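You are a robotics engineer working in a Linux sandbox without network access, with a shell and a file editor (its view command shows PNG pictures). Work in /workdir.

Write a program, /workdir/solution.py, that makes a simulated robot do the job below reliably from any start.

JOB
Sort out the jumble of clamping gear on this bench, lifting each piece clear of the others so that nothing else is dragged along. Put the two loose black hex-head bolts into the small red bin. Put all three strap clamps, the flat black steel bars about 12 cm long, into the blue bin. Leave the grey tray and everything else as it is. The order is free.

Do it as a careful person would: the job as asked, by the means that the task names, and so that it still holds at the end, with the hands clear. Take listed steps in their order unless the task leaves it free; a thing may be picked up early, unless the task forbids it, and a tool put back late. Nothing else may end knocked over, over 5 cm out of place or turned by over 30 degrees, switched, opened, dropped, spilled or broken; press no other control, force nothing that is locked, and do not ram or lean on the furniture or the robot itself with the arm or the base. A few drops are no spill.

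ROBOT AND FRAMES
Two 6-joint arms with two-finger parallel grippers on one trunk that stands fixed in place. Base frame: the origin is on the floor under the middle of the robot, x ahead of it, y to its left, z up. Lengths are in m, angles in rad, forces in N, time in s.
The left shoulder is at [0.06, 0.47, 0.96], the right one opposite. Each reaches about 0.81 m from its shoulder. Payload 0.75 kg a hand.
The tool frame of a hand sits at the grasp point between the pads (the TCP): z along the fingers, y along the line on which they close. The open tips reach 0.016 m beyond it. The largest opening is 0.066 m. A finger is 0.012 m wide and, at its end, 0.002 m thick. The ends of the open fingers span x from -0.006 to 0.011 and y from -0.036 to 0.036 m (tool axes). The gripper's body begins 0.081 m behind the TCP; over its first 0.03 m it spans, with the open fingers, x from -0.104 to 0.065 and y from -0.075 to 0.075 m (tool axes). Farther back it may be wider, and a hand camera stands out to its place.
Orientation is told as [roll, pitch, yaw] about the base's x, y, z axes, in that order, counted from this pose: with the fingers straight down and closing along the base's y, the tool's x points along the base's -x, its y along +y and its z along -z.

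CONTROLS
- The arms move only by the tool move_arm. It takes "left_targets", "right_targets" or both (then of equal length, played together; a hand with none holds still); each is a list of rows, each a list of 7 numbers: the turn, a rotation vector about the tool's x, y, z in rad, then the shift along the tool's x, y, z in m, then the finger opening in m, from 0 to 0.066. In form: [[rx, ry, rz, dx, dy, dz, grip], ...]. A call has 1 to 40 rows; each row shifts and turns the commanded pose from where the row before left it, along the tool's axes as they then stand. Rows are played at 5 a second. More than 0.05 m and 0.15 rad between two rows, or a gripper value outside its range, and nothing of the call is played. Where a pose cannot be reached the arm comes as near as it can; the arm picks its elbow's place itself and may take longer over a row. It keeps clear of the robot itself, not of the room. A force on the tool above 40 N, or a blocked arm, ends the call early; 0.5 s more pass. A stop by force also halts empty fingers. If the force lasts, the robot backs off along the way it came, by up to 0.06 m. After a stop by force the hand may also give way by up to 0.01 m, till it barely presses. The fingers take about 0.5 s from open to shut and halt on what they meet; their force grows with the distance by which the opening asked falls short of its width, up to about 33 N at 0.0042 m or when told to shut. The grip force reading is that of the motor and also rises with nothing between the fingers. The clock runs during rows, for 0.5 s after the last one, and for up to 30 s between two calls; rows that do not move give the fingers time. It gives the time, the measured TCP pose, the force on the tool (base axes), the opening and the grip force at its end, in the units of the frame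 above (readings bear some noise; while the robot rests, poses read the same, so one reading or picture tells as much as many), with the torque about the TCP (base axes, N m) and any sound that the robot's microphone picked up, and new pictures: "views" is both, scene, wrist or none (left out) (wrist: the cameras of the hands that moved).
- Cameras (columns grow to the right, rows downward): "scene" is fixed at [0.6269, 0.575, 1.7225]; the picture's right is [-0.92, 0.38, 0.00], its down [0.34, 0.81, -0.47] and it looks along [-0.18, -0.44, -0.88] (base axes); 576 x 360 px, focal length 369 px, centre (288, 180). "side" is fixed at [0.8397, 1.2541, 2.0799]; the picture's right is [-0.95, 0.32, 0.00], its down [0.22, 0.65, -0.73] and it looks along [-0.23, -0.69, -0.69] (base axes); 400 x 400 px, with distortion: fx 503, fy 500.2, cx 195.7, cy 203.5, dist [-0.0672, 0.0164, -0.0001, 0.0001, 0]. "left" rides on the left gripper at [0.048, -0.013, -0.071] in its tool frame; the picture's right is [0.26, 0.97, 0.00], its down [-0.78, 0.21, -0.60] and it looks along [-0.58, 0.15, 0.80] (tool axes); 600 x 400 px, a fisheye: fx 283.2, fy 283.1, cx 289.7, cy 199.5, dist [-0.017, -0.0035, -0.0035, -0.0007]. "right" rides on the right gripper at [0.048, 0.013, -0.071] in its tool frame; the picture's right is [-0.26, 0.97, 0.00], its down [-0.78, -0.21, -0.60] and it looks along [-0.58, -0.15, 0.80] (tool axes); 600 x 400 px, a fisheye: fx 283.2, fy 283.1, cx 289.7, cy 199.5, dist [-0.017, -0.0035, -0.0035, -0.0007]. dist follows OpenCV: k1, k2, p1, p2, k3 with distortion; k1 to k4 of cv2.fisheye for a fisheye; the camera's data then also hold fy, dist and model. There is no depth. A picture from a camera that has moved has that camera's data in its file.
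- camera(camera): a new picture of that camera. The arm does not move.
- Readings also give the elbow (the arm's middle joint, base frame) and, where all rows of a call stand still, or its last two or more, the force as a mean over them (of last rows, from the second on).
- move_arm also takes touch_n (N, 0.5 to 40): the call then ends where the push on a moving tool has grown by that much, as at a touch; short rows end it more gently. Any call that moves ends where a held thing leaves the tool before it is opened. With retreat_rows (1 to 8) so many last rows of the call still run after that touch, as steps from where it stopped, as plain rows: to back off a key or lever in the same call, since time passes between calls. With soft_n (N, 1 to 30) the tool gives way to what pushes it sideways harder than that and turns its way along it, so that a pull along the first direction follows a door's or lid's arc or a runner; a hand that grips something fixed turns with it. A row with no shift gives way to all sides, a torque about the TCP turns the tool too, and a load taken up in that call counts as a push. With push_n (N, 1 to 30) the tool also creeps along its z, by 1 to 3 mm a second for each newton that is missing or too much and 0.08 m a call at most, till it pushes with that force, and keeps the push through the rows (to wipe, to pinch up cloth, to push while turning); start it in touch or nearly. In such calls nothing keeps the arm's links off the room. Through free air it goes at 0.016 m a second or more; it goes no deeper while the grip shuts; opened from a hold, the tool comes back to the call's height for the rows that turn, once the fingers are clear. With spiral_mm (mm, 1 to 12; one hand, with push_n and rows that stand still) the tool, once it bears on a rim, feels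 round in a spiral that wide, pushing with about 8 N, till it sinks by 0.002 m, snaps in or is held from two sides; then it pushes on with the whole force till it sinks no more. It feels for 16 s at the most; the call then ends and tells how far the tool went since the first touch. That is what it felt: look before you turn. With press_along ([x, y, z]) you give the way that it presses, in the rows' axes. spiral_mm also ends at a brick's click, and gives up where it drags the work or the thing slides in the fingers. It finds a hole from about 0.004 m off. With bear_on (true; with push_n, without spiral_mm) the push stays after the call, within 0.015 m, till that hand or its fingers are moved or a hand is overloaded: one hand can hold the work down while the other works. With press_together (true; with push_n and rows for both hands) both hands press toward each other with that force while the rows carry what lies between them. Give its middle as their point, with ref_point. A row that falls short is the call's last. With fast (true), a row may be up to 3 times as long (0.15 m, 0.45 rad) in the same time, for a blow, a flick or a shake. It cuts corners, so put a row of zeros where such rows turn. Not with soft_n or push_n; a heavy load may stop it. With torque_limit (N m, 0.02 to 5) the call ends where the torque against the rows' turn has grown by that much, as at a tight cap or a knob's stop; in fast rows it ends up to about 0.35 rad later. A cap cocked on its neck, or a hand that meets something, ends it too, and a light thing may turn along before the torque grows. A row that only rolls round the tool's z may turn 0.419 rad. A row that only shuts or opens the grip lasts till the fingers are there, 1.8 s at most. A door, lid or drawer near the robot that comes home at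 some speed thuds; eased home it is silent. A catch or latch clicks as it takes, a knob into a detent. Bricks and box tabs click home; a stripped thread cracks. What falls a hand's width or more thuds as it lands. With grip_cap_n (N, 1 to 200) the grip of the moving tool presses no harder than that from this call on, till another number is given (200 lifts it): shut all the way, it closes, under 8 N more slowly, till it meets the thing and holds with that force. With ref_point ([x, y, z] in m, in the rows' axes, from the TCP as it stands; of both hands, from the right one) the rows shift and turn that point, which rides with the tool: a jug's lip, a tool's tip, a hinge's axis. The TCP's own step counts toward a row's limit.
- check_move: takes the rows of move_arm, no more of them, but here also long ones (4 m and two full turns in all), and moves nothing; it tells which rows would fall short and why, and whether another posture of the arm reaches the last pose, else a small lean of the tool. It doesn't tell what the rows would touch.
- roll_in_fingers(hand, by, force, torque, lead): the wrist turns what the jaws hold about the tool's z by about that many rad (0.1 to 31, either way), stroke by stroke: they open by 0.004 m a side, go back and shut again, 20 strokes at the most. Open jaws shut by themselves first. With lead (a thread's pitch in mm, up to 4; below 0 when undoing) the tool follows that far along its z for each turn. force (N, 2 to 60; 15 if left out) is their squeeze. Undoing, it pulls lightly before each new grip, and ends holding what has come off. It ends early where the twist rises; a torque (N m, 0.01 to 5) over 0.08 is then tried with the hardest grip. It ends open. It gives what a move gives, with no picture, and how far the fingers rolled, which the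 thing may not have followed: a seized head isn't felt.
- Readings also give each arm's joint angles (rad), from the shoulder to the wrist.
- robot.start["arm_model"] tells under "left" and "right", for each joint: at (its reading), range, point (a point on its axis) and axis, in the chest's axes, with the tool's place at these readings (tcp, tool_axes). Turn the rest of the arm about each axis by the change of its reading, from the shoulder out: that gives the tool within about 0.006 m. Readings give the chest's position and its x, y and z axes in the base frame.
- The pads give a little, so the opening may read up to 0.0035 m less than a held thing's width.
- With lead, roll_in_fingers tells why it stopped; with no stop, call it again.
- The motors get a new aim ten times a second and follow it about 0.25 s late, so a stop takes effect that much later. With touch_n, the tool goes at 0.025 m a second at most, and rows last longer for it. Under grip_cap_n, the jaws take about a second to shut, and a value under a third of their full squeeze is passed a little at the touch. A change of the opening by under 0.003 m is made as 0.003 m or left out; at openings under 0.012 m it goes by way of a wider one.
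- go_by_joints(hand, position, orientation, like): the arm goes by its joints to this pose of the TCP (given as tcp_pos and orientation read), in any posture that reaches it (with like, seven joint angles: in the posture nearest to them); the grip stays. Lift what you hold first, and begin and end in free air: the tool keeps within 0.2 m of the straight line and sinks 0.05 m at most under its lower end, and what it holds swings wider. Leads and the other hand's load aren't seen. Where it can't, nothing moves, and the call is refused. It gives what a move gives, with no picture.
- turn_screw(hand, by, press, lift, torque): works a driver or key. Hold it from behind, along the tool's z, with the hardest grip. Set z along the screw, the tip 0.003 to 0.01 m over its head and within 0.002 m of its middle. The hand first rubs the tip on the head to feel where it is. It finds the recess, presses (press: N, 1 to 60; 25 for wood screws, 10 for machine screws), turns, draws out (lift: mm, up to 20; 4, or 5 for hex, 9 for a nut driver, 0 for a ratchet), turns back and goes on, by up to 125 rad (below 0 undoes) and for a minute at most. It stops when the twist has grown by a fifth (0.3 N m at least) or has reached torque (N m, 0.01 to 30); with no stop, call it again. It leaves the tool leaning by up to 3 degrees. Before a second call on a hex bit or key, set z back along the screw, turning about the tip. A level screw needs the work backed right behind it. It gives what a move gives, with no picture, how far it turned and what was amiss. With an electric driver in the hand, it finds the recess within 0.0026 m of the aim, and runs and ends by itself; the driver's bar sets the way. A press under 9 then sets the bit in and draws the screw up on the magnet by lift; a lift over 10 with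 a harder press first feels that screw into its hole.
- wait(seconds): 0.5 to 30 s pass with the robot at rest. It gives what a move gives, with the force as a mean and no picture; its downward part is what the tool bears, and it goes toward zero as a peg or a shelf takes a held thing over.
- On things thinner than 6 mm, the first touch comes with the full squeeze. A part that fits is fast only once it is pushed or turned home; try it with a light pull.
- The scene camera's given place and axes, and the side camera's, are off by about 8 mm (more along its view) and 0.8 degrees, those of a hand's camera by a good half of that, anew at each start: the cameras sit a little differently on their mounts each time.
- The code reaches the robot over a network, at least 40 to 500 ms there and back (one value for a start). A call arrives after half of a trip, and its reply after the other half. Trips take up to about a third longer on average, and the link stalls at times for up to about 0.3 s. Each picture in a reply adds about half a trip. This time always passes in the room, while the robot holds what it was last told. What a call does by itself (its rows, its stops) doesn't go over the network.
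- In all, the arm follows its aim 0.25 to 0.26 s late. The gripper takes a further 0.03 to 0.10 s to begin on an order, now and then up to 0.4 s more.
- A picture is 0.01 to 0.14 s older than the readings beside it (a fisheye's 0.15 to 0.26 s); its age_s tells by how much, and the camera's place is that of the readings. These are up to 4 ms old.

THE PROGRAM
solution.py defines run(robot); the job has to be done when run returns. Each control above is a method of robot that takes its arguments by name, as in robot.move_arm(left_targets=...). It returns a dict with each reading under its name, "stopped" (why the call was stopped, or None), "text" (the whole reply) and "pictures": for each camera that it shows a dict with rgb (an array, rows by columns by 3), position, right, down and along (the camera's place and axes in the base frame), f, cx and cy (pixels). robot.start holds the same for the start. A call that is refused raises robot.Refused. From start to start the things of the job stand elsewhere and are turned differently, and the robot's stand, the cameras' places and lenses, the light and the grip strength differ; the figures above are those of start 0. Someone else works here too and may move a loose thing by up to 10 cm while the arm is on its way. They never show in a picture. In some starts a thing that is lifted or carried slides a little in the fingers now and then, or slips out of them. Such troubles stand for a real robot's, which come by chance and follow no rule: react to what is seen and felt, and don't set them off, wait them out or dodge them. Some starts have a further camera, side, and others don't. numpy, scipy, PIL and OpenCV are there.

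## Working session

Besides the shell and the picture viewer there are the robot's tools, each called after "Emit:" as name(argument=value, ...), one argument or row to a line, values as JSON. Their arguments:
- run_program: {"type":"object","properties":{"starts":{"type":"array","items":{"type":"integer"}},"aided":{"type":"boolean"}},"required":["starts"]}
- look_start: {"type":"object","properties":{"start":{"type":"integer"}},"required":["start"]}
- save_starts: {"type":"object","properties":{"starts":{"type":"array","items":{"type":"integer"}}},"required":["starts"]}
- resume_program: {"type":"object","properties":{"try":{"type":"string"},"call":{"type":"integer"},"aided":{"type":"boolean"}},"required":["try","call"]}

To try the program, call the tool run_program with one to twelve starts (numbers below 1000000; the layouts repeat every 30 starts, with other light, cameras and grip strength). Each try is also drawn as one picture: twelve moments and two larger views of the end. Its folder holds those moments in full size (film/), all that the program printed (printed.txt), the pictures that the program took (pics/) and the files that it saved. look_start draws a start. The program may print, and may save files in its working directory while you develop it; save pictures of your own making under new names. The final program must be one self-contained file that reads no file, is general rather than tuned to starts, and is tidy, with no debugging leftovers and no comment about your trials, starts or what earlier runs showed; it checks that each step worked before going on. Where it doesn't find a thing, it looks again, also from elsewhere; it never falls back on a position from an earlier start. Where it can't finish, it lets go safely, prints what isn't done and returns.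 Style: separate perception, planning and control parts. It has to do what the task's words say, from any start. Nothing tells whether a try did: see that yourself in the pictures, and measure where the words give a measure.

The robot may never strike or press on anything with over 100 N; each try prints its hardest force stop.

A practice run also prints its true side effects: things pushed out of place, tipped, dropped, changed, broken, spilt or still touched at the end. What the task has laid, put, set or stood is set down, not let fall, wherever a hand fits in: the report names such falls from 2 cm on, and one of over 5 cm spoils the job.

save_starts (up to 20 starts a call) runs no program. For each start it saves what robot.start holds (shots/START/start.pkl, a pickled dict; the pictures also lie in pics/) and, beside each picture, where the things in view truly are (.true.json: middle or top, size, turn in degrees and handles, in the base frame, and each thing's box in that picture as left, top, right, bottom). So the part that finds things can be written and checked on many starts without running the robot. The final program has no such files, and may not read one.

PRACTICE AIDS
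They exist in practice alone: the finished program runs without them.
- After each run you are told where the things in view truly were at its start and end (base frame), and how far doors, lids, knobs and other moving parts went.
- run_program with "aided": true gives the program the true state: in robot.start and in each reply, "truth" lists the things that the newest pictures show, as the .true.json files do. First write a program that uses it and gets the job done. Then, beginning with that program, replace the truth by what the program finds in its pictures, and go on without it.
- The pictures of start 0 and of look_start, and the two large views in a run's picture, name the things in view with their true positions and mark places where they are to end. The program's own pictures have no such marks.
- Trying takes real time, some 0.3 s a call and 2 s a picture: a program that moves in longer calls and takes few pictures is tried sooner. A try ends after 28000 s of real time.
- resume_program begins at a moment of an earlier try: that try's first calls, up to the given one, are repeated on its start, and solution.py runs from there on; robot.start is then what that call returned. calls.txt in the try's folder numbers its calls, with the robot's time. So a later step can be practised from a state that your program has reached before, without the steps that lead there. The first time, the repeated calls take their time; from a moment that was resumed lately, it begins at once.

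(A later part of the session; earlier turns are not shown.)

```bash
cd /workdir && cat src/64_route.py src/66_place.py
```

```text
# --------------------------------------------------------------------------------------
# Planning: routes
# --------------------------------------------------------------------------------------

CARRY_HEIGHTS = BENCH_TOP + np.array([0.086, 0.098, 0.112])  # of the lowest point of hand and load
HEIGHT_COSTS = np.array([1.4, 0.4, 0.0])
CLUTTER_HEIGHT = BENCH_TOP + 0.08  # the other things on the bench stay below it
CEILING = BENCH_TOP + 0.4  # the tapping arm's bars run above it
BEST_SIGHT = unit(np.array([-0.32, 0.0, 0.95]))  # from a hand's camera, clear of the fingers
DRAWN_IN, PARKED = (0.42, 1.75), (0.42, 1.5)  # upper arm and elbow
DETOUR = np.array([0.5, 0.4, 0.5, 0.8, 0.6, 1.5])  # how far each joint strays on a detour
ROUTE_LEANS = np.linspace(-0.48, 0.48, 9)
HOPELESS = 15.0  # a plan of this cost is not tried
FINGER_EDGES = FINGER.corners[[(0, 3), (2, 4), (1, 5), (1, 6)], :]
FINGER_POINTS = np.vstack([np.linspace(*edge, 17) for edge in FINGER_EDGES]
                          + [FINGER.points[FINGER.points[:, 2] < -0.038][::2]])


def finger_points(side, offsets):
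    return (FINGER_POINTS + np.multiply.outer(offsets, [[0.0, 1.0, 0.0]])) * (1, side, 1)


def hand_points(opening, load=None):
    """Points on the edges of the hand and of its load, in the tool's frame."""
    parts = [HAND.points, HAND.corners] + [finger_points(side, opening / 2) for side in (1, -1)]
    if load is not None:
        shape = load.shape
        spine = np.linspace(*shape.ends, 14)
        parts.append(carry(load.pose, np.vstack([shape.corners, shape.points[::2], spine])))
    return np.vstack(parts)


def top_of(thing):
    return carry(thing.pose, thing.shape.corners)[:, 2].max()


def crowding(points, obstacles):
    """A cost for each cloud of points: 0 in the open, 1 at a touch, steep beyond."""
    cost, flat = np.zeros(points.shape[:-2]), points.reshape(-1, 3)
    columns = np.ascontiguousarray(flat.T)
    for thing in obstacles:
        bulk, margin = thing.shape.bulk, thing.shape.margin
        corners = carry(thing.pose, bulk.corners).T
        near = ((columns > corners.min(1, keepdims=True) - margin)
                & (columns < corners.max(1, keepdims=True) + margin)).all(0)
        gaps = np.full(len(flat), margin)
        gaps[near] = bulk.distance(carry(inverse(thing.pose), flat[near]), margin)
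        gap = gaps.reshape(points.shape[:-1]).min(-1)
        cost += ((1 - gap / margin) ** 2 - 1500 * np.minimum(gap, 0)) * margin / 0.008
    return cost


def low_body_cost(poses):
    """A cost for tool poses that bring the hand's body down among the things on the bench."""
    return (np.maximum(CLUTTER_HEIGHT - lowest(poses, HAND.corners), 0) / 0.035) ** 2


def dense(corners, step=0.07):
    """A path of joint angles through corners, in small steps."""
    parts = [np.linspace(a, b, int(np.abs(b - a).max() / step) + 2)[1:]
             for a, b in zip(corners, corners[1:])]
    return np.vstack([corners[0]] + parts)


def plumb_path(arm, poses, heights, least_upper=-np.inf):
    """Joint angles at heights straight above tool poses."""
    above = shifted(poses[..., None, :, :], np.multiply.outer(heights, UP))
    return arm.with_upper_arm(arm.joints(above), least_upper)


def over(arm, pose, opening):
    """The postures straight above a pose, up to the height at which the hand travels."""
    rise = CARRY_HEIGHTS[0] - lowest(pose, hand_points(opening))
    return plumb_path(arm, pose, np.linspace(0, rise, 9))


def least_upper_for(shape, joints):
    """The shoulder can hold and lower a heavy load at a distance, but it cannot raise it."""
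    return joints[..., UPPER] if shape.heavy else -np.inf


def cheapest_track(costs):
    """A column for each row, beginning and ending by the middle one and never skipping any."""
    columns, middle = np.arange(costs.shape[1]), costs.shape[1] // 2
    totals, track = [1e9 * (columns != middle)], [middle]
    for row in np.minimum(costs, 1e6):
        totals.append(row + minimum_filter1d(totals[-1], 3))
    for total in totals[:0:-1]:
        track.append(np.where(abs(columns - track[-1]) < 2, total, np.inf).argmin())
    return track[:0:-1]


def raised_path(arm, corners, points, obstacles, leans):
    """The way through some postures, raised above all that is on the bench.

    Where that gives more room, the hand takes on one of the leans.
    """
    path = np.pad(dense(corners), ((len(leans) // 3,), (0,)), "edge")
    layers = np.tile(path[:, None, None], (1, len(leans), len(CARRY_HEIGHTS), 1))
    layers = arm.leaning(layers, layers[..., UPPER], layers[..., ELBOW], leans[:, None])
    poses = arm.tool_pose(path)
    climb = np.maximum(0.024 - 0.5 * np.linalg.norm((poses - poses[0])[:, :2, 3], axis=1), 0)
    heights = np.maximum(CARRY_HEIGHTS - np.outer(climb, (1, 0, 0)), lowest(poses, points)[:, None])
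    for _ in range(3):
        layers = arm.raised(layers, heights[:, None] - lowest(arm.tool_pose(layers), points))
    costs = HEIGHT_COSTS + arm.strain(layers) + crowding(arm.swept(layers, points[::3]), obstacles)
    track = np.arange(len(path)), cheapest_track(costs.min(2) + 2.5 * np.abs(leans))
    path = layers[(*track, minimum_filter1d(costs[track].argmin(1), 3))]
    return dense(arm.stepped(dense([corners[0], *path, corners[-1]])))


def path_cost(arm, path, points, obstacles):
    """A cost for coming near things, going high and tilting; infinite beyond the arm's reach."""
    if arm.leeway(path).min() < min(arm.leeway(path[0]), 0) - 0.02:
        return np.inf
    swept = arm.swept(path, points)
    tops = swept[:, :len(points), 2].max(1)
    costs = crowding(swept, obstacles) + 40 * np.maximum(tops - max(tops[0], CEILING), 0)
    tilts = angle_of(-arm.tool_axes(path)[:, 2, 2])
    costs += 6 * np.maximum(tilts - max(tilts[0], tilts[-1], 0.8), 0) ** 2
    unavoidable = max(costs[0] - 3, 0)
    return costs.max() - unavoidable + 0.5 * costs.mean()


def swung_in(arm, start, goal):
    """Two postures just beyond the ends of a way, with the hand leaning toward the shoulder."""
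    ends = np.array([start, goal])
    ends[:, SWIVEL] += 0.15 * np.sign(ends[:, SWIVEL] - ends[::-1, SWIVEL])
    lean = np.pi + 0.2 - np.angle(arm.hand_in_plane(ends)) % (2 * np.pi)
    return arm.leaning(ends, *np.outer(start[1:3], (1, 1)), lean)


def plain_vias(arm, start, goal, heavy):
    """Pairs of postures to pass on a way: straight on, or swivelling at one reach."""
    vias = [np.linspace(start, goal, 4)[1:3]]
    for reach in [start[1:3], goal[1:3]] + ([] if heavy else [DRAWN_IN]):
        vias.append(np.array([np.r_[end[0], reach, end[3:]] for end in (start, goal)]))
    return vias + ([swung_in(arm, start, goal)] if heavy else [])


def plan_route(arm, start, goal, opening, obstacles, load=None, detours=0):
    """The cost and path of the best way between two postures. If it is tight, detours are tried."""
    points = hand_points(opening, load)
    plain = plain_vias(arm, start, goal, load and load.shape.heavy)
    best_cost, best_path, best_vias = np.inf, None, plain[0]
    random = np.random.default_rng(0)
    for rank in range(len(plain) + detours):
        is_plain = rank < len(plain)
        handicap = 0.15 * rank if is_plain else 0.8
        if best_cost < handicap + 0.15:
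            break
        if is_plain:
            vias = plain[rank]
        else:
            parent = best_vias if rank % 3 else plain[random.integers(len(plain))]
            vias = parent + random.normal(size=(2, 6)) * DETOUR * random.random(6) ** 2
        corners = [start, *vias, goal]
        winding = (np.abs(np.diff(corners, axis=0)).sum(0) - np.abs(goal - start)).sum()
        for leans in (np.zeros(1), ROUTE_LEANS):
            path = raised_path(arm, corners, points, obstacles, leans)
            cost = path_cost(arm, path, points, obstacles) + 0.1 * winding + handicap
            if cost < best_cost:
                best_cost, best_path, best_vias = cost, path, vias
            if best_cost < 2 or not is_plain:
                break
    return best_cost, best_path


def plan_park(arm, obstacles):
    """A posture near the shoulder with room all round."""
    swivels = -np.sign(arm.shoulder[1]) * np.array([0.15, -0.15, 0.3, 0.45])
    postures = arm.with_wrist(swivels, *np.outer(PARKED, np.ones(4)), FINGERS_DOWN)
    swept, room = arm.swept(postures, hand_points(FULL_OPENING)), np.full(4, 0.06)
    for thing in obstacles:
        gaps = thing.shape.bulk.distance(carry(inverse(thing.pose), swept), 0.06)
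        room = np.minimum(room, gaps.min(1))
    return postures[room.argmax()]


def plan_look(arm, now, camera, spots, obstacles, earlier):
    """A posture from which the camera sees most of the spots anew, or None."""
    centre = spots.mean(0)
    bearing = np.arctan2(*(centre - arm.shoulder)[1::-1])
    swing, pitch, spin, distance = combinations(
        (-0.5, 0, 0.5), (0, 0.25, 0.5, 0.75), (-0.8, -0.4, 0, 0.4, 0.8), (0.19, 0.24, 0.3, 0.4))
    axes = about(2, bearing + swing) @ about(1, -pitch) @ about(2, spin) @ FINGERS_DOWN
    ahead = camera.mount[:3, 3] + distance[:, None] * BEST_SIGHT
    poses = make_pose(centre, axes) @ make_pose(-ahead)
    joints, points, eyes = arm.joints(poses), hand_points(FULL_OPENING), poses @ camera.mount
    shown = camera.view.shows(camera.view.pixels(carry(inverse(eyes), spots))).mean(1)
    costs = (arm.strain(joints) + 3 * crowding(arm.swept(joints, points[::3]), obstacles)
             + 5 * (1 - shown + distance) + 2 * pitch ** 2 + 0.05 * np.abs(joints - now).sum(-1))
    for eye in earlier:
        costs += 3 * np.exp(-((eyes[:, :3, 3] - eye) ** 2).sum(1) / 0.08 ** 2)
    heights = carry(poses, points)[..., 2]
    costs[(heights.min(1) < CARRY_HEIGHTS[1]) | (heights.max(1) > CEILING)] = np.inf
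    costs[joints[:, ELBOW] < 0.6] = np.inf
    for i in np.argsort(costs)[:6]:
        if (costs[i] < HOPELESS
                and plan_route(arm, now, joints[i], FULL_OPENING, obstacles)[0] < HOPELESS / 4):
            return joints[i]
    return None
# --------------------------------------------------------------------------------------
# Planning: places in a bin
# --------------------------------------------------------------------------------------

# Each kind of way down: the hand's outward lean at the floor, its further lean at the rim,
# and how far it sinks while it shifts across.
WAY_KINDS = box((0.0, 0.13, 0.26), (0.0, 0.2), (0.0, 0.034))
RELEASE_PLAY = 0.011  # by how much the fingers open to let go
NO_LANE = 9.0  # the cost of leaving a piece no room in its bin

Carry = collections.namedtuple("Carry", "cost route way_down")


def lanes_in(shape, size):
    """Where pieces of a size can lie side by side in a bin, with room for the fingers.

    Each row holds: pattern, lane, x, y, yaw. The lanes of one pattern fit beside each other.
    """
    inner, rows = 2 * (shape.half - WALL), []
    pitch, border = size[1] + 0.016, size[1] / 2 + 0.026
    patterns = itertools.product((0, 1), (2, 3, 4), np.linspace(-0.34, 0.34, 5))
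    for pattern, (way, count, skew) in enumerate(patterns):
        slack = (inner[1 - way] - (count - 1) * pitch - 2 * border) / (count + 1)
        if not -0.002 < slack < 0.016:
            continue
        free = (inner[way] - size[0]) / 2 - 0.011
        alongs = np.linspace(0, free, 1 + round(free / 0.025))
        for lane, along, flip in itertools.product(range(count), {*alongs, *-alongs}, (0, np.pi)):
            across = (lane - (count - 1) / 2) * (pitch + slack)
            x, y = np.roll((along, across), way)
            rows.append((pattern, lane, x, y, way * np.pi / 2 + flip + skew))
    return np.array(rows)


def ways_down(arm, load, target, lanes, floor, least_upper):
    """Postures from above a bin's rim down to each spot, by all the kinds of way there are.

    A slanted way enters over the pattern's nearest spot and shifts across under the rim.
    """
    corners = carry(load.lie, load.shape.corners)
    middle = (corners.min(0) + corners.max(0)) / 2
    spots = target.pose @ make_pose(lanes[:, 2:5] * (1, 1, 0), about(2, lanes[:, 4]))
    outward = spots[:, :3, 3] - arm.shoulder
    same_pattern = lanes[:, :1] == lanes[:, 0]
    nearest = np.where(same_pattern, np.linalg.norm(outward, axis=1), np.inf).argmin(1)
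    lean, entry_lean, dip = WAY_KINDS.T[..., None]
    shares, progress = np.array([(1, 0.85, 0.45, 0, 0), (0, 0.55, 0.9, 1, 100)])
    levels = np.maximum(CARRY_HEIGHTS[0] - np.where(dip > 0, dip, 0.057) * progress, floor)
    leans = lean + entry_lean * (levels - floor) / (CARRY_HEIGHTS[0] - floor)
    shifts = (outward[nearest] - outward)[:, None, None] * ((dip > 0) * shares)[..., None]
    turns = unit(np.cross(outward, UP))[:, None, None] * leans[..., None]
    upright = spots @ make_pose(-middle) @ load.lie @ inverse(load.pose)
    poses = reached = nudged(upright[:, None, None], np.concatenate([shifts, turns], -1))
    for _ in range(5):
        misses = levels - lowest(reached, carry(load.pose, load.shape.corners))
        poses = shifted(poses, np.multiply.outer(misses, UP))
        ways = arm.with_upper_arm(arm.joints(poses), least_upper)
        ways = arm.with_elbow(ways, np.minimum(ways[..., -1:, ELBOW], EASY_ELBOW))
        reached = arm.tool_pose(ways)
    return ways.reshape(-1, len(shares), 6)


def awkwardness(arm, ways, load, floor):
    """A cost for each way down: for straining the arm, and for leaving the load high or tilted."""
    poses, kinds = arm.tool_pose(ways), np.tile(WAY_KINDS, (len(ways) // len(WAY_KINDS), 1))
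    lying = poses[:, -1] @ load.pose @ inverse(load.lie)
    fall = lying[:, 2, 3] + lowest(load.lie, load.shape.corners) - floor
    swing = np.ptp(ways, axis=1).max(-1)
    stretching = np.ptp(np.minimum(ways[:, :-1, ELBOW], STRETCHED), axis=1) * (kinds[:, 2] > 0)
    return ((arm.strain(ways) + low_body_cost(poses)).max(-1) + (fall / 0.012) ** 2
            + 12 * (1 - lying[:, 2, 2]) + kinds @ (0, 2, 9) + 60 * stretching
            + np.where(swing < 1.0, swing ** 2, np.inf))


def costs_left_over(keys, lane_of, costs, to_follow):
    """For each way down, what it will cost the pieces to follow to take the lanes beside it."""
    lane_costs = np.array([costs[lane_of == i].min(initial=NO_LANE) for i in range(len(keys))])
    left_over = np.zeros(len(costs))
    for i, (pattern, lane) in enumerate(keys):
        others = sorted(lane_costs[(keys[:, 0] == pattern) & (keys[:, 1] != lane)])
        left_over[lane_of == i] = 0.5 * sum((others + [NO_LANE] * to_follow)[:to_follow])
    return left_over


def place_options(arm, start, load, width, target, obstacles, to_follow, floor):
    """Ways down into a bin, with their costs and those that they leave to the pieces to follow.

    The latter no longer count for a way at whose top the hand has arrived.
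    """
    lanes = lanes_in(target.shape, np.ptp(carry(load.lie, load.shape.corners), axis=0))
    ways = ways_down(arm, load, target, lanes, floor, least_upper_for(load.shape, start))
    change = np.abs(ways[:, 0] - start).sum(-1)
    costs = awkwardness(arm, ways, load, floor) + 0.05 * change ** 2

    keys, lane_of = np.unique(lanes[:, :2].repeat(len(WAY_KINDS), 0), axis=0, return_inverse=True)
    points = hand_points(width + RELEASE_PLAY / 2, load)
    kept = np.flatnonzero(costs < min(costs.min() + 5, HOPELESS))
    rough = crowding(arm.swept(ways[kept][:, (0, 3, 4)], points[::8]), obstacles).max(-1)
    order = kept[np.argsort(costs[kept] + rough)]
    kept = np.concatenate([order[lane_of[order] == lane][:5] for lane in range(len(keys))])
    costs = costs[kept] + crowding(arm.swept(ways[kept], points), obstacles).max(-1)
    left_over = costs_left_over(keys, lane_of[kept], costs, to_follow)
    return costs, (left_over + 1.2) * np.minimum(change[kept] / 0.6, 1), ways[kept]


def plan_carry(arm, start, load, width, target, obstacles, to_follow):
    """The best Carry that brings a load into its bin, or None.

    Only where the bin's floor has no room is the load laid on what is there already.
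    """
    tops = [top_of(thing) + 0.002 for thing in obstacles
            if thing.shape is load.shape and lies_in(thing, target)]
    for storey, floor in enumerate([BENCH_TOP + FLOOR] + sorted(tops)[-1:]):
        costs, left_over, ways = place_options(
            arm, start, load, width, target, obstacles, to_follow, floor)
        totals = np.where(costs < HOPELESS, costs + left_over, np.inf)
        best = Carry(np.inf, None, None)
        for i in np.argsort(totals)[:8]:
            if totals[i] < best.cost - 1.5:
                cost, route = plan_route(arm, start, ways[i, 0], width, obstacles, load)
                if cost < HOPELESS and cost + totals[i] < best.cost:
                    best = Carry(cost + totals[i], route, ways[i])
        if best.route is not None:
            return best._replace(cost=best.cost + storey * HOPELESS)
    return None


def up_to_rim(arm, route, load, target):
    """A long route only as far as a container's rim, where it pays to look again."""
    poses = arm.tool_pose(route)
    corners = carry(inverse(target.pose) @ poses @ load.pose, load.shape.corners)
    near = np.argmax((np.abs(corners[..., :2]) - target.shape.half).max(-1).min(-1) < 0.025)
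    return route[:near] if gap_between(poses[0], poses[near])[0] > 0.07 else route
```

```bash
cd /workdir && cat src/68_grasp.py src/70_control.py src/80_worker.py src/90_job.py
```

```text
# --------------------------------------------------------------------------------------
# Planning: grasps
# --------------------------------------------------------------------------------------

TIP_BEYOND_GRIP = 0.007
FIRM_DEPTH = 0.013  # how far the fingers have to reach down a piece to carry it
PLAYS = np.array([0.004, 0.006, 0.009, 0.012])  # gaps between an open finger and the piece


class Load:
    """A piece in the fingers. pose is in the tool's frame, lie in the piece's upright frame."""

    def __init__(self, piece, pose, lie):
        self.piece, self.shape, self.pose, self.lie = piece, piece.shape, pose, lie


class Grasp:
    """One way to take a piece. pose is that of the open hand in the piece's frame.

    A shallow grasp beside a wall serves only to ease the piece out, along the tool's y.
    """

    def __init__(self, cost, shut_pose, width, depth, plays, load):
        self.cost, self.width, self.depth, self.load = cost, width, depth, load
        self.ease_out = (depth < FIRM_DEPTH) * np.sign(plays[0] - plays[1]) * 0.017
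        plays = np.minimum(plays, plays.min() + 0.004)
        self.pose = shut_pose @ make_pose((0, (plays[0] - plays[1]) / 2, 0))
        self.opening = width + plays.sum()


def from_the_top(pieces):
    """The pieces in groups: those that lean on something, then the clamps, then the bolts."""
    def depth(piece):
        lies_flat = piece.pose[2, 3] < settled(piece.shape, piece.pose)[2, 3] + 0.008
        return lies_flat, not piece.shape.heavy

    return [list(group) for _, group in itertools.groupby(sorted(pieces, key=depth), depth)]


def upright_frame(pose):
    """A frame at a lying piece: x along it, y across the faces to grip, z up."""
    side = min(pose[:3, 1:3].T, key=lambda axis: abs(axis[2]))
    along = min(pose[:3, 0], np.cross(pose[:3, 0], side), key=lambda axis: abs(axis[2]))
    side = side * np.copysign(1, np.cross(along, side)[2])
    return make_pose(pose[:3, 3], np.c_[along, side, np.cross(along, side)])


def holds_on(shape, lie):
    """All ways to hold a piece, in its upright frame.

    Gives their costs and depths, the tool's poses as the fingers shut, and its poses once the
    piece has come square to them.
    """
    waist = carry(lie, shape.waist)
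    top = waist[:, 2].max()
    deepest = max(top - 0.021, lowest(lie, shape.corners) + 0.0025)
    tips, stations, steep = [deepest], [0], 0.4
    if shape.heavy:
        tips += [z for z in top - (0.016, 0.01, 0.007) if z > deepest + 0.003]
        stations, steep = (-0.015, 0, 0.015), 0.24  # a flat face tips under a sideways lean
    flip, pitch, roll, tip, station = combinations(
        (0, np.pi), np.linspace(-0.77, 0.77, 15), np.linspace(-steep, steep, 5), tips, stations)
    centres = waist.mean(0) * (1, 1, 0) + np.c_[station, 0 * tip, tip + TIP_BEYOND_GRIP]
    square = about(2, flip) @ FINGERS_DOWN @ about(1, pitch)
    shut, held = (make_pose(centres, axes) @ make_pose(-GRIP_POINT)
                  for axes in (about(0, roll) @ square, square))
    costs = (0.8 * pitch ** 2 + 0.7 * (roll / steep) ** 2 + 130 * (tip - deepest)
             + 70 * np.abs(station))
    return costs, top - tip, shut, held


def finger_room(poses, side, width, ground, obstacles):
    """For each tool pose, the cost of the room that one finger has, and the play to give it."""
    points = carry(poses[:, None], finger_points(side, width / 2 + PLAYS))
    grounded = np.maximum(ground + 0.001 - points[..., 2].min(-1), 0)
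    tightness = (crowding(points, obstacles).cumsum(-1) + 2 * (1 - PLAYS / PLAYS[-1]) ** 2
                 + (grounded / 0.004) ** 2)
    return tightness.min(-1), PLAYS[tightness.argmin(-1)]


def grasp_options(arm, piece, obstacles):
    """Grasps that the arm reaches and can lift from, best first, and few of each attitude."""
    frame = upright_frame(piece.pose)
    lie = inverse(frame) @ piece.pose
    width = np.ptp(carry(lie, piece.shape.waist)[:, 1])
    ground = frame[2, 3] + lowest(lie, piece.shape.corners)
    costs, depths, shut, held = holds_on(piece.shape, lie)
    poses = frame @ shut
    joints = arm.joints(poses)
    lifts = plumb_path(arm, poses, [0.025, 0.05], least_upper_for(piece.shape, joints[:, None]))
    costs = costs + arm.strain(joints) + arm.strain(lifts).max(-1)
    reached = np.isfinite(costs)
    costs, depths, poses, held, lifts = (v[reached] for v in (costs, depths, poses, held, lifts))

    plays = np.zeros((len(poses), 2))
    for finger, side in enumerate((1, -1)):
        tightness, plays[:, finger] = finger_room(poses, side, width, ground, obstacles)
        costs += tightness
    costs[(depths < FIRM_DEPTH) & (plays[:, 0] == plays[:, 1])] = np.inf
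    body = carry(np.concatenate([poses[:, None], arm.tool_pose(lifts[:, -1:])], 1), HAND.points)
    costs = costs + crowding(body, obstacles + [piece]).max(-1) + low_body_cost(poses)

    counts = collections.Counter()
    for i in np.argsort(costs):
        attitude = held[i, :3, :3].tobytes()
        counts[attitude] += 1
        if counts[attitude] <= 3:
            load = Load(piece, inverse(held[i]) @ lie, lie)
            yield Grasp(costs[i], inverse(piece.pose) @ poses[i], width, depths[i], plays[i], load)


def plan_lift(arm, pose, load, obstacles):
    """The way up from a grasp, which begins by drawing the piece away from its neighbours."""
    shifts = np.vstack([(0, 0), ring(0.004, 8), ring(0.008, 8)]) @ levelled(pose)[:3, :2].T
    points = carry(shifted(pose, shifts + 0.008 * UP), hand_points(0.02, load))
    shift = shifts[np.argmin(crowding(points, obstacles) + 3 * np.abs(shifts).sum(1))]
    return plumb_path(arm, shifted(pose, shift), np.linspace(0.006, 0.05, 5),
                      least_upper_for(load.shape, arm.joints(pose)))


def plan_grasp(arm, now, piece, target, obstacles, to_follow, failed):
    """The grasp that serves best for the whole way of a piece into its bin, or None."""
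    best_cost, best, tried = np.inf, None, [grasp.pose for grasp in failed]
    for grasp in grasp_options(arm, piece, obstacles):
        good_enough = best_cost < grasp.cost + 0.35 * len(tried) + 1.2 < HOPELESS
        if good_enough or grasp.cost > min(best_cost, HOPELESS):
            break
        pose = piece.pose @ grasp.pose
        eased = shifted(piece.pose, grasp.ease_out * pose[:3, 1] * (1, 1, 0))
        if any(within(grasp.pose, other, 0.012, 0.13) for other in tried):
            continue
        if grasp.ease_out and any(overlaps(piece.shape, eased, other) for other in obstacles):
            continue
        tried.append(grasp.pose)
        above = over(arm, pose, grasp.opening)[-1]
        tightness = (crowding(arm.swept(above, hand_points(FULL_OPENING)), obstacles)
                     + arm.strain(above))
        if tightness >= HOPELESS / 2:
            continue
        lifted = plan_lift(arm, pose, grasp.load, obstacles)[-1]
        if plan := plan_carry(arm, lifted, grasp.load, grasp.width, target, obstacles, to_follow):
            cost = grasp.cost + tightness + plan.cost + 0.05 * np.abs(above - now).sum()
            if cost < best_cost:
                best_cost, best = cost, grasp
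    return best
# --------------------------------------------------------------------------------------
# Control
# --------------------------------------------------------------------------------------

BRISK, GENTLE = 0.03, 0.007  # the tool's way in one row
JOINT_PACE = np.array([0.045, 0.035, 0.06, 0.1, 0.1, 0.12])
JOINT_STIFFNESS = np.array([np.inf, 265.0, 227.0, 78.0, 37.0, 10.0])
JOINT_FRICTION = np.array([0.0025, 0.01, 0.008, 0.004, 0.005, 0.004])  # as the lag that it causes
FOLLOW_RATE = 0.6  # the share of the way to its aim that a joint covers in one row
CLAMP_WEIGHT = 6.4
MOST_ROWS = 40
MOST_RESUMPTIONS = 3


class Setback(Exception):
    """A step did not work."""


class ForceStop(Setback):
    """A move was ended by the force on the tool."""


class Hand:
    """Moves one soft arm along paths of joint angles, aiming ahead by what it will lag."""

    def __init__(self, robot, side):
        self.robot, self.side = robot, side
        self.arm, self.motors = ArmModel(robot.start, side), ArmModel(robot.start, side)
        self.opening, self.load = FULL_OPENING, None
        self.take_readings(robot.start)
        self.aim_at_reading()

    @property
    def pose(self):
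        return nudged(self.reading, self.arm.offset)

    @property
    def is_empty(self):
        return self.width < 0.008

    def take_readings(self, reply):
        axes = Rotation.from_euler("xyz", reply[self.side + "_orientation"]).as_matrix()
        self.reading = make_pose(reply[self.side + "_tcp_pos"], axes @ FINGERS_DOWN)
        self.joints = self.motors.joints(self.reading)
        self.width = reply[self.side + "_gripper_width"]

    def aim_at_reading(self):
        self.aim, self.heading, self.bias = self.joints, np.zeros(6), np.zeros(6)

    def picture(self):
        return self.robot.camera(camera=self.side)["pictures"][self.side]

    def lag(self, joints):
        """How far the joints come to rest from their aim, by the way in which each last moved."""
        poses = self.motors.tool_pose(joints + np.vstack([np.zeros(6), 1e-3 * np.eye(6)]))
        falling, rising = -JOINT_FRICTION, JOINT_FRICTION.copy()
        palm = carry(poses[0], -0.1 * UP[None])[0]
        rising[UPPER] = 0.06 * np.linalg.norm((palm - self.motors.shoulder)[:2])
        lag = (falling * (1 + self.heading) + rising * (1 - self.heading)) / 2 + self.bias
        if self.load and self.load.shape.heavy:
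            levers = (poses[1:, 2, 3] - poses[0, 2, 3]) / 1e-3
            lag -= 0.6 * CLAMP_WEIGHT * levers / JOINT_STIFFNESS
        return lag

    def paced(self, path, pace):
        """The postures to pass, one a row."""
        path = dense([self.joints, *path])
        ways = np.linalg.norm(np.diff(self.motors.tool_pose(path)[:, :3, 3], axis=0), axis=1)
        spans = np.maximum((np.abs(np.diff(path, axis=0)) / JOINT_PACE).max(1), ways / pace)
        times = np.r_[0, np.cumsum(spans)]
        ticks = np.linspace(0, times[-1], int(times[-1]) + 2)
        return self.arm.stepped(np.stack([np.interp(ticks, times, angles) for angles in path.T], 1))

    def follow(self, path, pace=BRISK, may_touch=False):
        """Moves along the path and tells by how much the tool misses its end.

        Friction alone can stop a stretched arm by force; it then goes on from where it has got to.
        """
        for resumptions_left in range(MOST_RESUMPTIONS, -1, -1):
            postures = self.paced(path, pace)
            try:
                self.play(self.rows_along(postures))
                break
            except ForceStop:
                if not resumptions_left or self.joints[ELBOW] > STRETCHED:
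                    raise
                passed = np.linalg.norm((postures[:-1] - self.joints) / JOINT_PACE, axis=1).argmin()
                path = postures[passed + 1:]
        if not may_touch:
            gain = 0.5 * min(self.joints[ELBOW] / STRETCHED, 1) ** 2
            errors = np.clip(self.joints - postures[-1], -0.02, 0.02)
            self.bias = np.clip(self.bias + gain * errors, -0.05, 0.05)
        return self.reading[:3, 3] - self.motors.tool_pose(postures[-1])[:3, 3]

    def rows_along(self, postures):
        """The rows that lead through the postures; heading is the way each joint last moved."""
        trailing, rows = self.joints, []
        for before, joints in zip(postures, [*postures[1:], postures[-1]]):
            motion, step = FOLLOW_RATE * (joints - trailing), np.abs(joints - before)
            trailing = trailing + motion
            self.heading = np.clip(self.heading + motion / 8e-4, -1, 1)
            for resting, moving in ((UPPER, ELBOW), (ELBOW, UPPER)):
                if joints[ELBOW] < STRETCHED + 0.1 and step[resting] < 0.03 * step[moving] > 3e-4:
                    self.heading[resting] = 0.3 * self.heading[moving]
                    trailing[resting] = joints[resting]
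            aim = joints - self.lag(joints)
            aim[ELBOW] = max(aim[ELBOW], 0.22)
            rows += self.rows_to(aim)
        return rows

    def rows_to(self, aim):
        shift, angle = gap_between(*self.motors.tool_pose(np.array([self.aim, aim])))
        count = int(max(shift / 0.04, angle / 0.14)) + 1
        poses, self.aim = self.motors.tool_pose(np.linspace(self.aim, aim, count + 1)), aim
        steps = inverse(poses[:-1]) @ poses[1:]
        return [np.r_[turn_vector(step[:3, :3]), step[:3, 3]] for step in steps]

    def grip(self, opening):
        self.opening = min(opening, FULL_OPENING)
        self.play(np.zeros((3, 6)))

    def play(self, rows):
        """Sends rows to the robot, and checks that they were played and the load is still held."""
        rows = [[*map(float, row), float(self.opening)] for row in rows]
        for first in range(0, len(rows), MOST_ROWS):
            reply = self.robot.move_arm(**{self.side + "_targets": rows[first:first + MOST_ROWS]})
            self.take_readings(reply)
            trouble = reply["stopped"] or ("out of reach" in reply["text"] and "out of reach")
            if trouble:
                self.aim_at_reading()
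            if self.load and self.is_empty:
                raise Setback(f"the {self.load.piece.name} slipped out")
            if trouble:
                raise (ForceStop if "force" in trouble else Setback)(trouble)
# --------------------------------------------------------------------------------------
# The steps of one arm
# --------------------------------------------------------------------------------------

class Worker:
    """One arm with its camera. A step that does not work raises a Setback.

    way_out holds the postures by which the hand came down among the things, lowest first.
    """

    def __init__(self, hand, camera, scene):
        self.hand, self.arm, self.camera, self.scene = hand, hand.arm, camera, scene
        self.parked, self.way_out = False, []

    def take_picture(self):
        hand, camera = self.hand, self.camera
        doubt = camera.advance(hand.picture(), hand.reading, hand.width, hand.load)
        self.scene.estimate.loosen(camera, doubt)

    def look(self):
        self.take_picture()
        self.scene.see(self.camera)
        self.arm.offset = self.camera.offset

    def watch(self, thing, expected):
        self.look()
        if thing.pose is None or not within(thing.pose, expected, 0.008, 0.12):
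            raise Setback(f"the {thing.name} is not where it was seen before")

    def travel(self, joints):
        cost, route = plan_route(self.arm, self.hand.joints, joints, FULL_OPENING,
                                 self.scene.obstacles(), detours=200)
        if cost > HOPELESS:
            raise Setback("the hand's way is not free")
        self.parked, self.way_out, self.hand.opening = False, [], FULL_OPENING
        self.hand.follow(route)

    def face(self, spots, earlier):
        """Brings the camera to see the spots from a new place, and tells whether there is one."""
        obstacles = self.scene.obstacles()
        joints = plan_look(self.arm, self.hand.joints, self.camera, spots, obstacles, earlier)
        if joints is not None:
            earlier.append((self.arm.tool_pose(joints) @ self.camera.mount)[:3, 3])
            self.travel(joints)
        return joints is not None

    def park(self):
        if not self.parked:
            self.travel(plan_park(self.arm, self.scene.obstacles()))
            self.parked = True

    def least_upper(self):
        load = self.hand.load
        return least_upper_for(load.shape, self.hand.joints) if load else -np.inf

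    def rise(self, heights, pose, may_touch=False):
        """Moves through heights above a pose, and tells by how much it misses the last."""
        path = plumb_path(self.arm, pose, heights, self.least_upper())
        return self.hand.follow(path, GENTLE, may_touch)

    def take(self, piece, grasp):
        """Comes down on a piece, looking twice on the way, and shuts the fingers on it."""
        hand, planned_for = self.hand, piece.pose
        self.travel(over(self.arm, piece.pose @ grasp.pose, grasp.opening)[-1])
        self.watch(piece, planned_for)
        pose, hand.opening = piece.pose @ grasp.pose, grasp.opening
        self.way_out = over(self.arm, pose, grasp.opening)
        hover = top_of(piece) + 0.015 - lowest(pose, hand_points(grasp.opening))
        self.rise([hover], pose)
        self.watch(piece, planned_for)
        miss = self.rise(np.linspace(hover - 0.008, 0, 3), piece.pose @ grasp.pose, may_touch=True)
        if miss[2] > (grasp.depth if grasp.ease_out else 0.007):
            raise Setback(f"the fingers did not get down beside the {piece.name}")
        hand.grip(0.0)
        self.scene.lose(piece)
        if abs(hand.width - grasp.width) > 0.003:
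            raise Setback(f"the fingers did not shut on the {piece.name} alone")
        piece.last_seen = None
        held = shifted(grasp.load.pose, -miss @ hand.pose[:3, :3] * (1, 0, 1))
        hand.load = Load(piece, held, grasp.load.lie)
        self.scene.stir(hand.pose[:3, 3])

    def lift(self):
        hand = self.hand
        hand.follow(plan_lift(self.arm, hand.pose, hand.load, self.scene.obstacles()), GENTLE)

    def feel_down(self, pose):
        """Lowers the load through a pose until it rests, and tells how far above that pose it does.

        The higher it is, the more the tool has to lag for that to count as resting.
        """
        load = self.hand.load
        clearance = lowest(pose @ load.pose, load.shape.corners) - BENCH_TOP - FLOOR
        for height in np.arange(0.003, -0.03 - clearance, -0.004):
            lag = self.rise([height], pose, may_touch=True)[2]
            if lag > 0.0045 + 0.2 * max(clearance + height - 0.003, 0):
                break
        self.rise([0.0], self.hand.pose, may_touch=True)
        return self.hand.pose[2, 3] - pose[2, 3]

    def let_go(self):
        hand, load = self.hand, self.hand.load
        self.scene.stir(hand.pose[:3, 3])
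        self.scene.place(load.piece, settled(load.shape, hand.pose @ load.pose))
        hand.load = None
        self.get_clear()

    def ease_out(self, distance):
        """Sets the load down a little farther from the wall beside it."""
        hand = self.hand
        pose = shifted(hand.pose, distance * unit(hand.pose[:3, 1] * (1, 1, 0)))
        self.rise([0.008], hand.pose)
        self.rise([0.008], pose)
        self.way_out = over(self.arm, pose, hand.width)[:-2]
        self.feel_down(pose)
        self.let_go()

    def approach(self, target, to_follow):
        """Carries the load over a container, looking on the way, and gives the way down into it."""
        hand, arm = self.hand, self.arm
        for _ in range(7):
            self.look()
            if target.pose is None:
                raise Setback(f"the {target.name} is not where it was seen before")
            plan = plan_carry(arm, hand.joints, hand.load, hand.width, target,
                              self.scene.obstacles(), to_follow)
            if plan is None:
                break
            if within(hand.pose, arm.tool_pose(plan.way_down[0]), 0.015, 0.15):
                return plan.way_down
            self.way_out = []
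            hand.follow(up_to_rim(arm, plan.route, hand.load, target))
        raise Setback(f"there is no way into the {target.name}")

    def deliver(self, target, to_follow):
        """Sets the load down in a container, leaving room for so many more, and looks at it."""
        hand, way = self.hand, self.approach(target, to_follow)
        self.way_out = way[::-1]
        if (hand.follow(way[:-1], GENTLE)[2] > 0.02
                or self.feel_down(self.arm.tool_pose(way[-1])) > 0.025):
            raise Setback(f"the way down into the {target.name} is blocked")
        self.let_go()
        hand.grip(FULL_OPENING)
        self.look()

    def put_down_here(self):
        self.way_out = [self.hand.joints]
        self.feel_down(self.hand.pose)
        self.let_go()

    def get_clear(self):
        """Takes the hand back up from among the things, with nothing in it but its load."""
        hand, arm = self.hand, self.arm
        if hand.load and hand.is_empty:
            hand.load.piece.last_seen, hand.load = hand.pose @ hand.load.pose, None
        if not hand.load and hand.opening == 0:
            hand.grip(hand.width + RELEASE_PLAY)
        higher = [joints for joints in self.way_out
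                  if arm.tool_pose(joints)[2, 3] > hand.pose[2, 3] + 0.008]
        if higher:
            path = arm.with_upper_arm(np.array(higher), self.least_upper())
            hand.follow([hand.joints, *path[arm.leeway(path) > -0.02]], 2 * GENTLE)
        self.way_out = []
# --------------------------------------------------------------------------------------
# The job
# --------------------------------------------------------------------------------------

MOST_STEPS = 120
MOST_SURVEYS = 6
MOST_PICKS = 8  # of one piece
MOST_DELIVERIES = 6  # after one pick


class Job:
    """Chooses what to do next. Each kind of step tells whether there was anything for it to do."""

    def __init__(self, robot):
        self.robot, pictures = robot, robot.start["pictures"]
        hands = [Hand(robot, side) for side in ("left", "right")]
        eyes = [HandCamera(hand.side, pictures[hand.side], hand.reading, hand.width)
                for hand in hands]
        self.fixed_cameras = [Camera(name, pictures[name])
                              for name in ("scene", "side") if name in pictures]
        self.scene = scene = Scene(self.fixed_cameras + eyes)
        self.workers = [Worker(hand, eye, scene) for hand, eye in zip(hands, eyes)]
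        self.active, self.set_back = self.workers[0], False
        self.targets = (dict.fromkeys(scene.clamps, scene.blue_bin)
                        | dict.fromkeys(scene.bolts, scene.red_bin))
        self.picks, self.searches = collections.Counter(), collections.Counter()
        self.failed = {piece: [] for piece in scene.pieces}
        self.surveys, self.viewpoints, self.deliveries, self.delivered = 0, [], 0, set()

    def undone(self):
        return [piece for piece, target in self.targets.items() if not lies_in(piece, target)]

    def to_follow(self, piece):
        return sum(other.shape is piece.shape and other is not piece for other in self.undone())

    def workers_near(self, place):
        """Both arms, with the nearer one first. The one at work has a head start."""
        return sorted(self.workers, key=lambda worker: (np.linalg.norm(worker.arm.shoulder - place)
                                                        - 0.15 * (worker is self.active)))

    def call_out(self, worker):
        """Gives the room over the bench to one arm."""
        for other in self.workers:
            if other is not worker:
                other.park()
        self.active = worker
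        return worker

    def find_fixtures(self):
        self.scene.find_fixtures()
        for worker in self.workers:
            worker.arm.offset = worker.camera.offset

    def survey(self):
        """Looks for missing large things with all cameras, then again from other places."""
        if all(thing.pose is not None for thing in self.scene.fixtures):
            self.surveys = 0
            return False
        if self.surveys >= (1 if self.active.hand.load else MOST_SURVEYS):
            return False
        self.surveys += 1
        if self.surveys == 2:
            self.call_out(self.active).park()
        elif self.surveys > 2:
            worker = self.call_out(self.workers[self.surveys % 2])
            half = shifted(WORK_AREA, (0, np.copysign(0.25, worker.arm.shoulder[1]), 0))
            worker.face(spots_around(half, (0.25, 0.25), 0.08), self.viewpoints)
        for camera in self.fixed_cameras:
            camera.take(self.robot.camera(camera=camera.name)["pictures"][camera.name])
        for worker in self.workers:
            worker.take_picture()
        self.find_fixtures()
        return True

    def seek(self, thorough):
        """Looks for a missing piece: at first near where it should be, and later all around."""
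        for piece in self.scene.pieces:
            lead = self.scene.tray.pose if piece.last_seen is None else piece.last_seen
            if piece.pose is None and lead is not None and self.searches[piece] <= thorough:
                self.searches[piece] += 1
                areas = self.scene.areas_around(lead[:3, 3])
                everywhere = thorough and piece not in self.delivered
                for spots, walled in areas if everywhere else areas[:2]:
                    if self.search_area(piece, spots, 0.5 if walled else 0.56):
                        self.searches[piece] = 0
                        break
                return True
        return False

    def search_area(self, piece, spots, least_score):
        """Looks at an area from several places, and tells whether the piece was found."""
        near, other = self.workers_near(spots.mean(0))
        if np.linalg.norm(other.arm.shoulder - spots.mean(0)) > 0.7:
            other = near
        viewpoints = []
        for worker in (near, near, near, other):
            if self.call_out(worker).face(spots[::len(spots) // 40], viewpoints):
                worker.look()
                if len(viewpoints) > 1:
                    tilting = len(viewpoints) > 2
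                    self.scene.find_pieces(worker.camera, spots, least_score, tilting)
            if piece.pose is not None:
                return True
        return False

    def choose(self):
        """The piece to take next, with its arm and grasp: high ones first, then far ones."""
        pieces = [piece for piece in self.undone() if piece.pose is not None
                  and self.targets[piece].pose is not None and self.picks[piece] < MOST_PICKS]
        for choice, layer in itertools.product((0, 1), from_the_top(pieces)):
            options = []
            for piece in layer:
                target, obstacles = self.targets[piece], self.scene.obstacles(piece)
                worker = self.workers_near(target.pose[:3, 3])[choice]
                grasp = plan_grasp(worker.arm, worker.hand.joints, piece, target, obstacles,
                                   self.to_follow(piece), self.failed[piece])
                if grasp:
                    reach = np.linalg.norm(piece.pose[:3, 3] - worker.arm.shoulder)
                    order = bool(grasp.ease_out), -reach if piece.shape.heavy else grasp.cost
                    options.append((order, worker, piece, grasp))
            if options:
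                return min(options, key=lambda option: option[0])[1:]
        return None

    def pick(self):
        if not (chosen := self.choose()):
            return False
        worker, piece, grasp = chosen
        self.picks[piece] += 1
        self.deliveries = 0
        self.delivered.discard(piece)
        self.failed[piece].append(grasp)
        self.call_out(worker).take(piece, grasp)
        self.failed[piece].clear()
        if grasp.ease_out and self.picks[piece] <= MOST_PICKS // 2:
            worker.ease_out(grasp.ease_out)
        else:
            worker.lift()
        return True

    def unload(self):
        """Brings the held piece into its bin; failing that, back into the tray or just down."""
        worker, load = self.active, self.active.hand.load
        if not load:
            return False
        self.deliveries += 1
        if self.deliveries <= MOST_DELIVERIES:
            worker.deliver(self.targets[load.piece], self.to_follow(load.piece))
            self.delivered.add(load.piece)
        elif self.deliveries == MOST_DELIVERIES + 1:
            worker.deliver(self.scene.tray, 0)
        else:
            worker.put_down_here()
        return True

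    def recover(self):
        if not self.set_back:
            return False
        self.scene.stir(self.active.hand.pose[:3, 3])
        self.active.get_clear()
        self.set_back = False
        return True

    def withdraw(self):
        self.call_out(self.active).park()
        return False

    def repeat(self, steps, most):
        """Again and again, takes the first of the steps that has anything to do."""
        for _ in range(most):
            try:
                if not any(step() for step in steps):
                    return
            except (Setback, self.robot.Refused) as setback:
                print(f"Setback: {setback}")
                self.set_back = True

    def run(self):
        self.find_fixtures()
        self.repeat([self.recover, self.survey, self.unload, lambda: self.seek(False), self.pick,
                     lambda: self.seek(True)], MOST_STEPS)
        self.repeat([self.recover, self.unload, self.withdraw], 3 * MOST_DELIVERIES)
        for piece in self.undone():
            print(f"Not done: a {piece.name} is not seen in the {self.targets[piece].name}.")


def run(robot):
    Job(robot).run()
```

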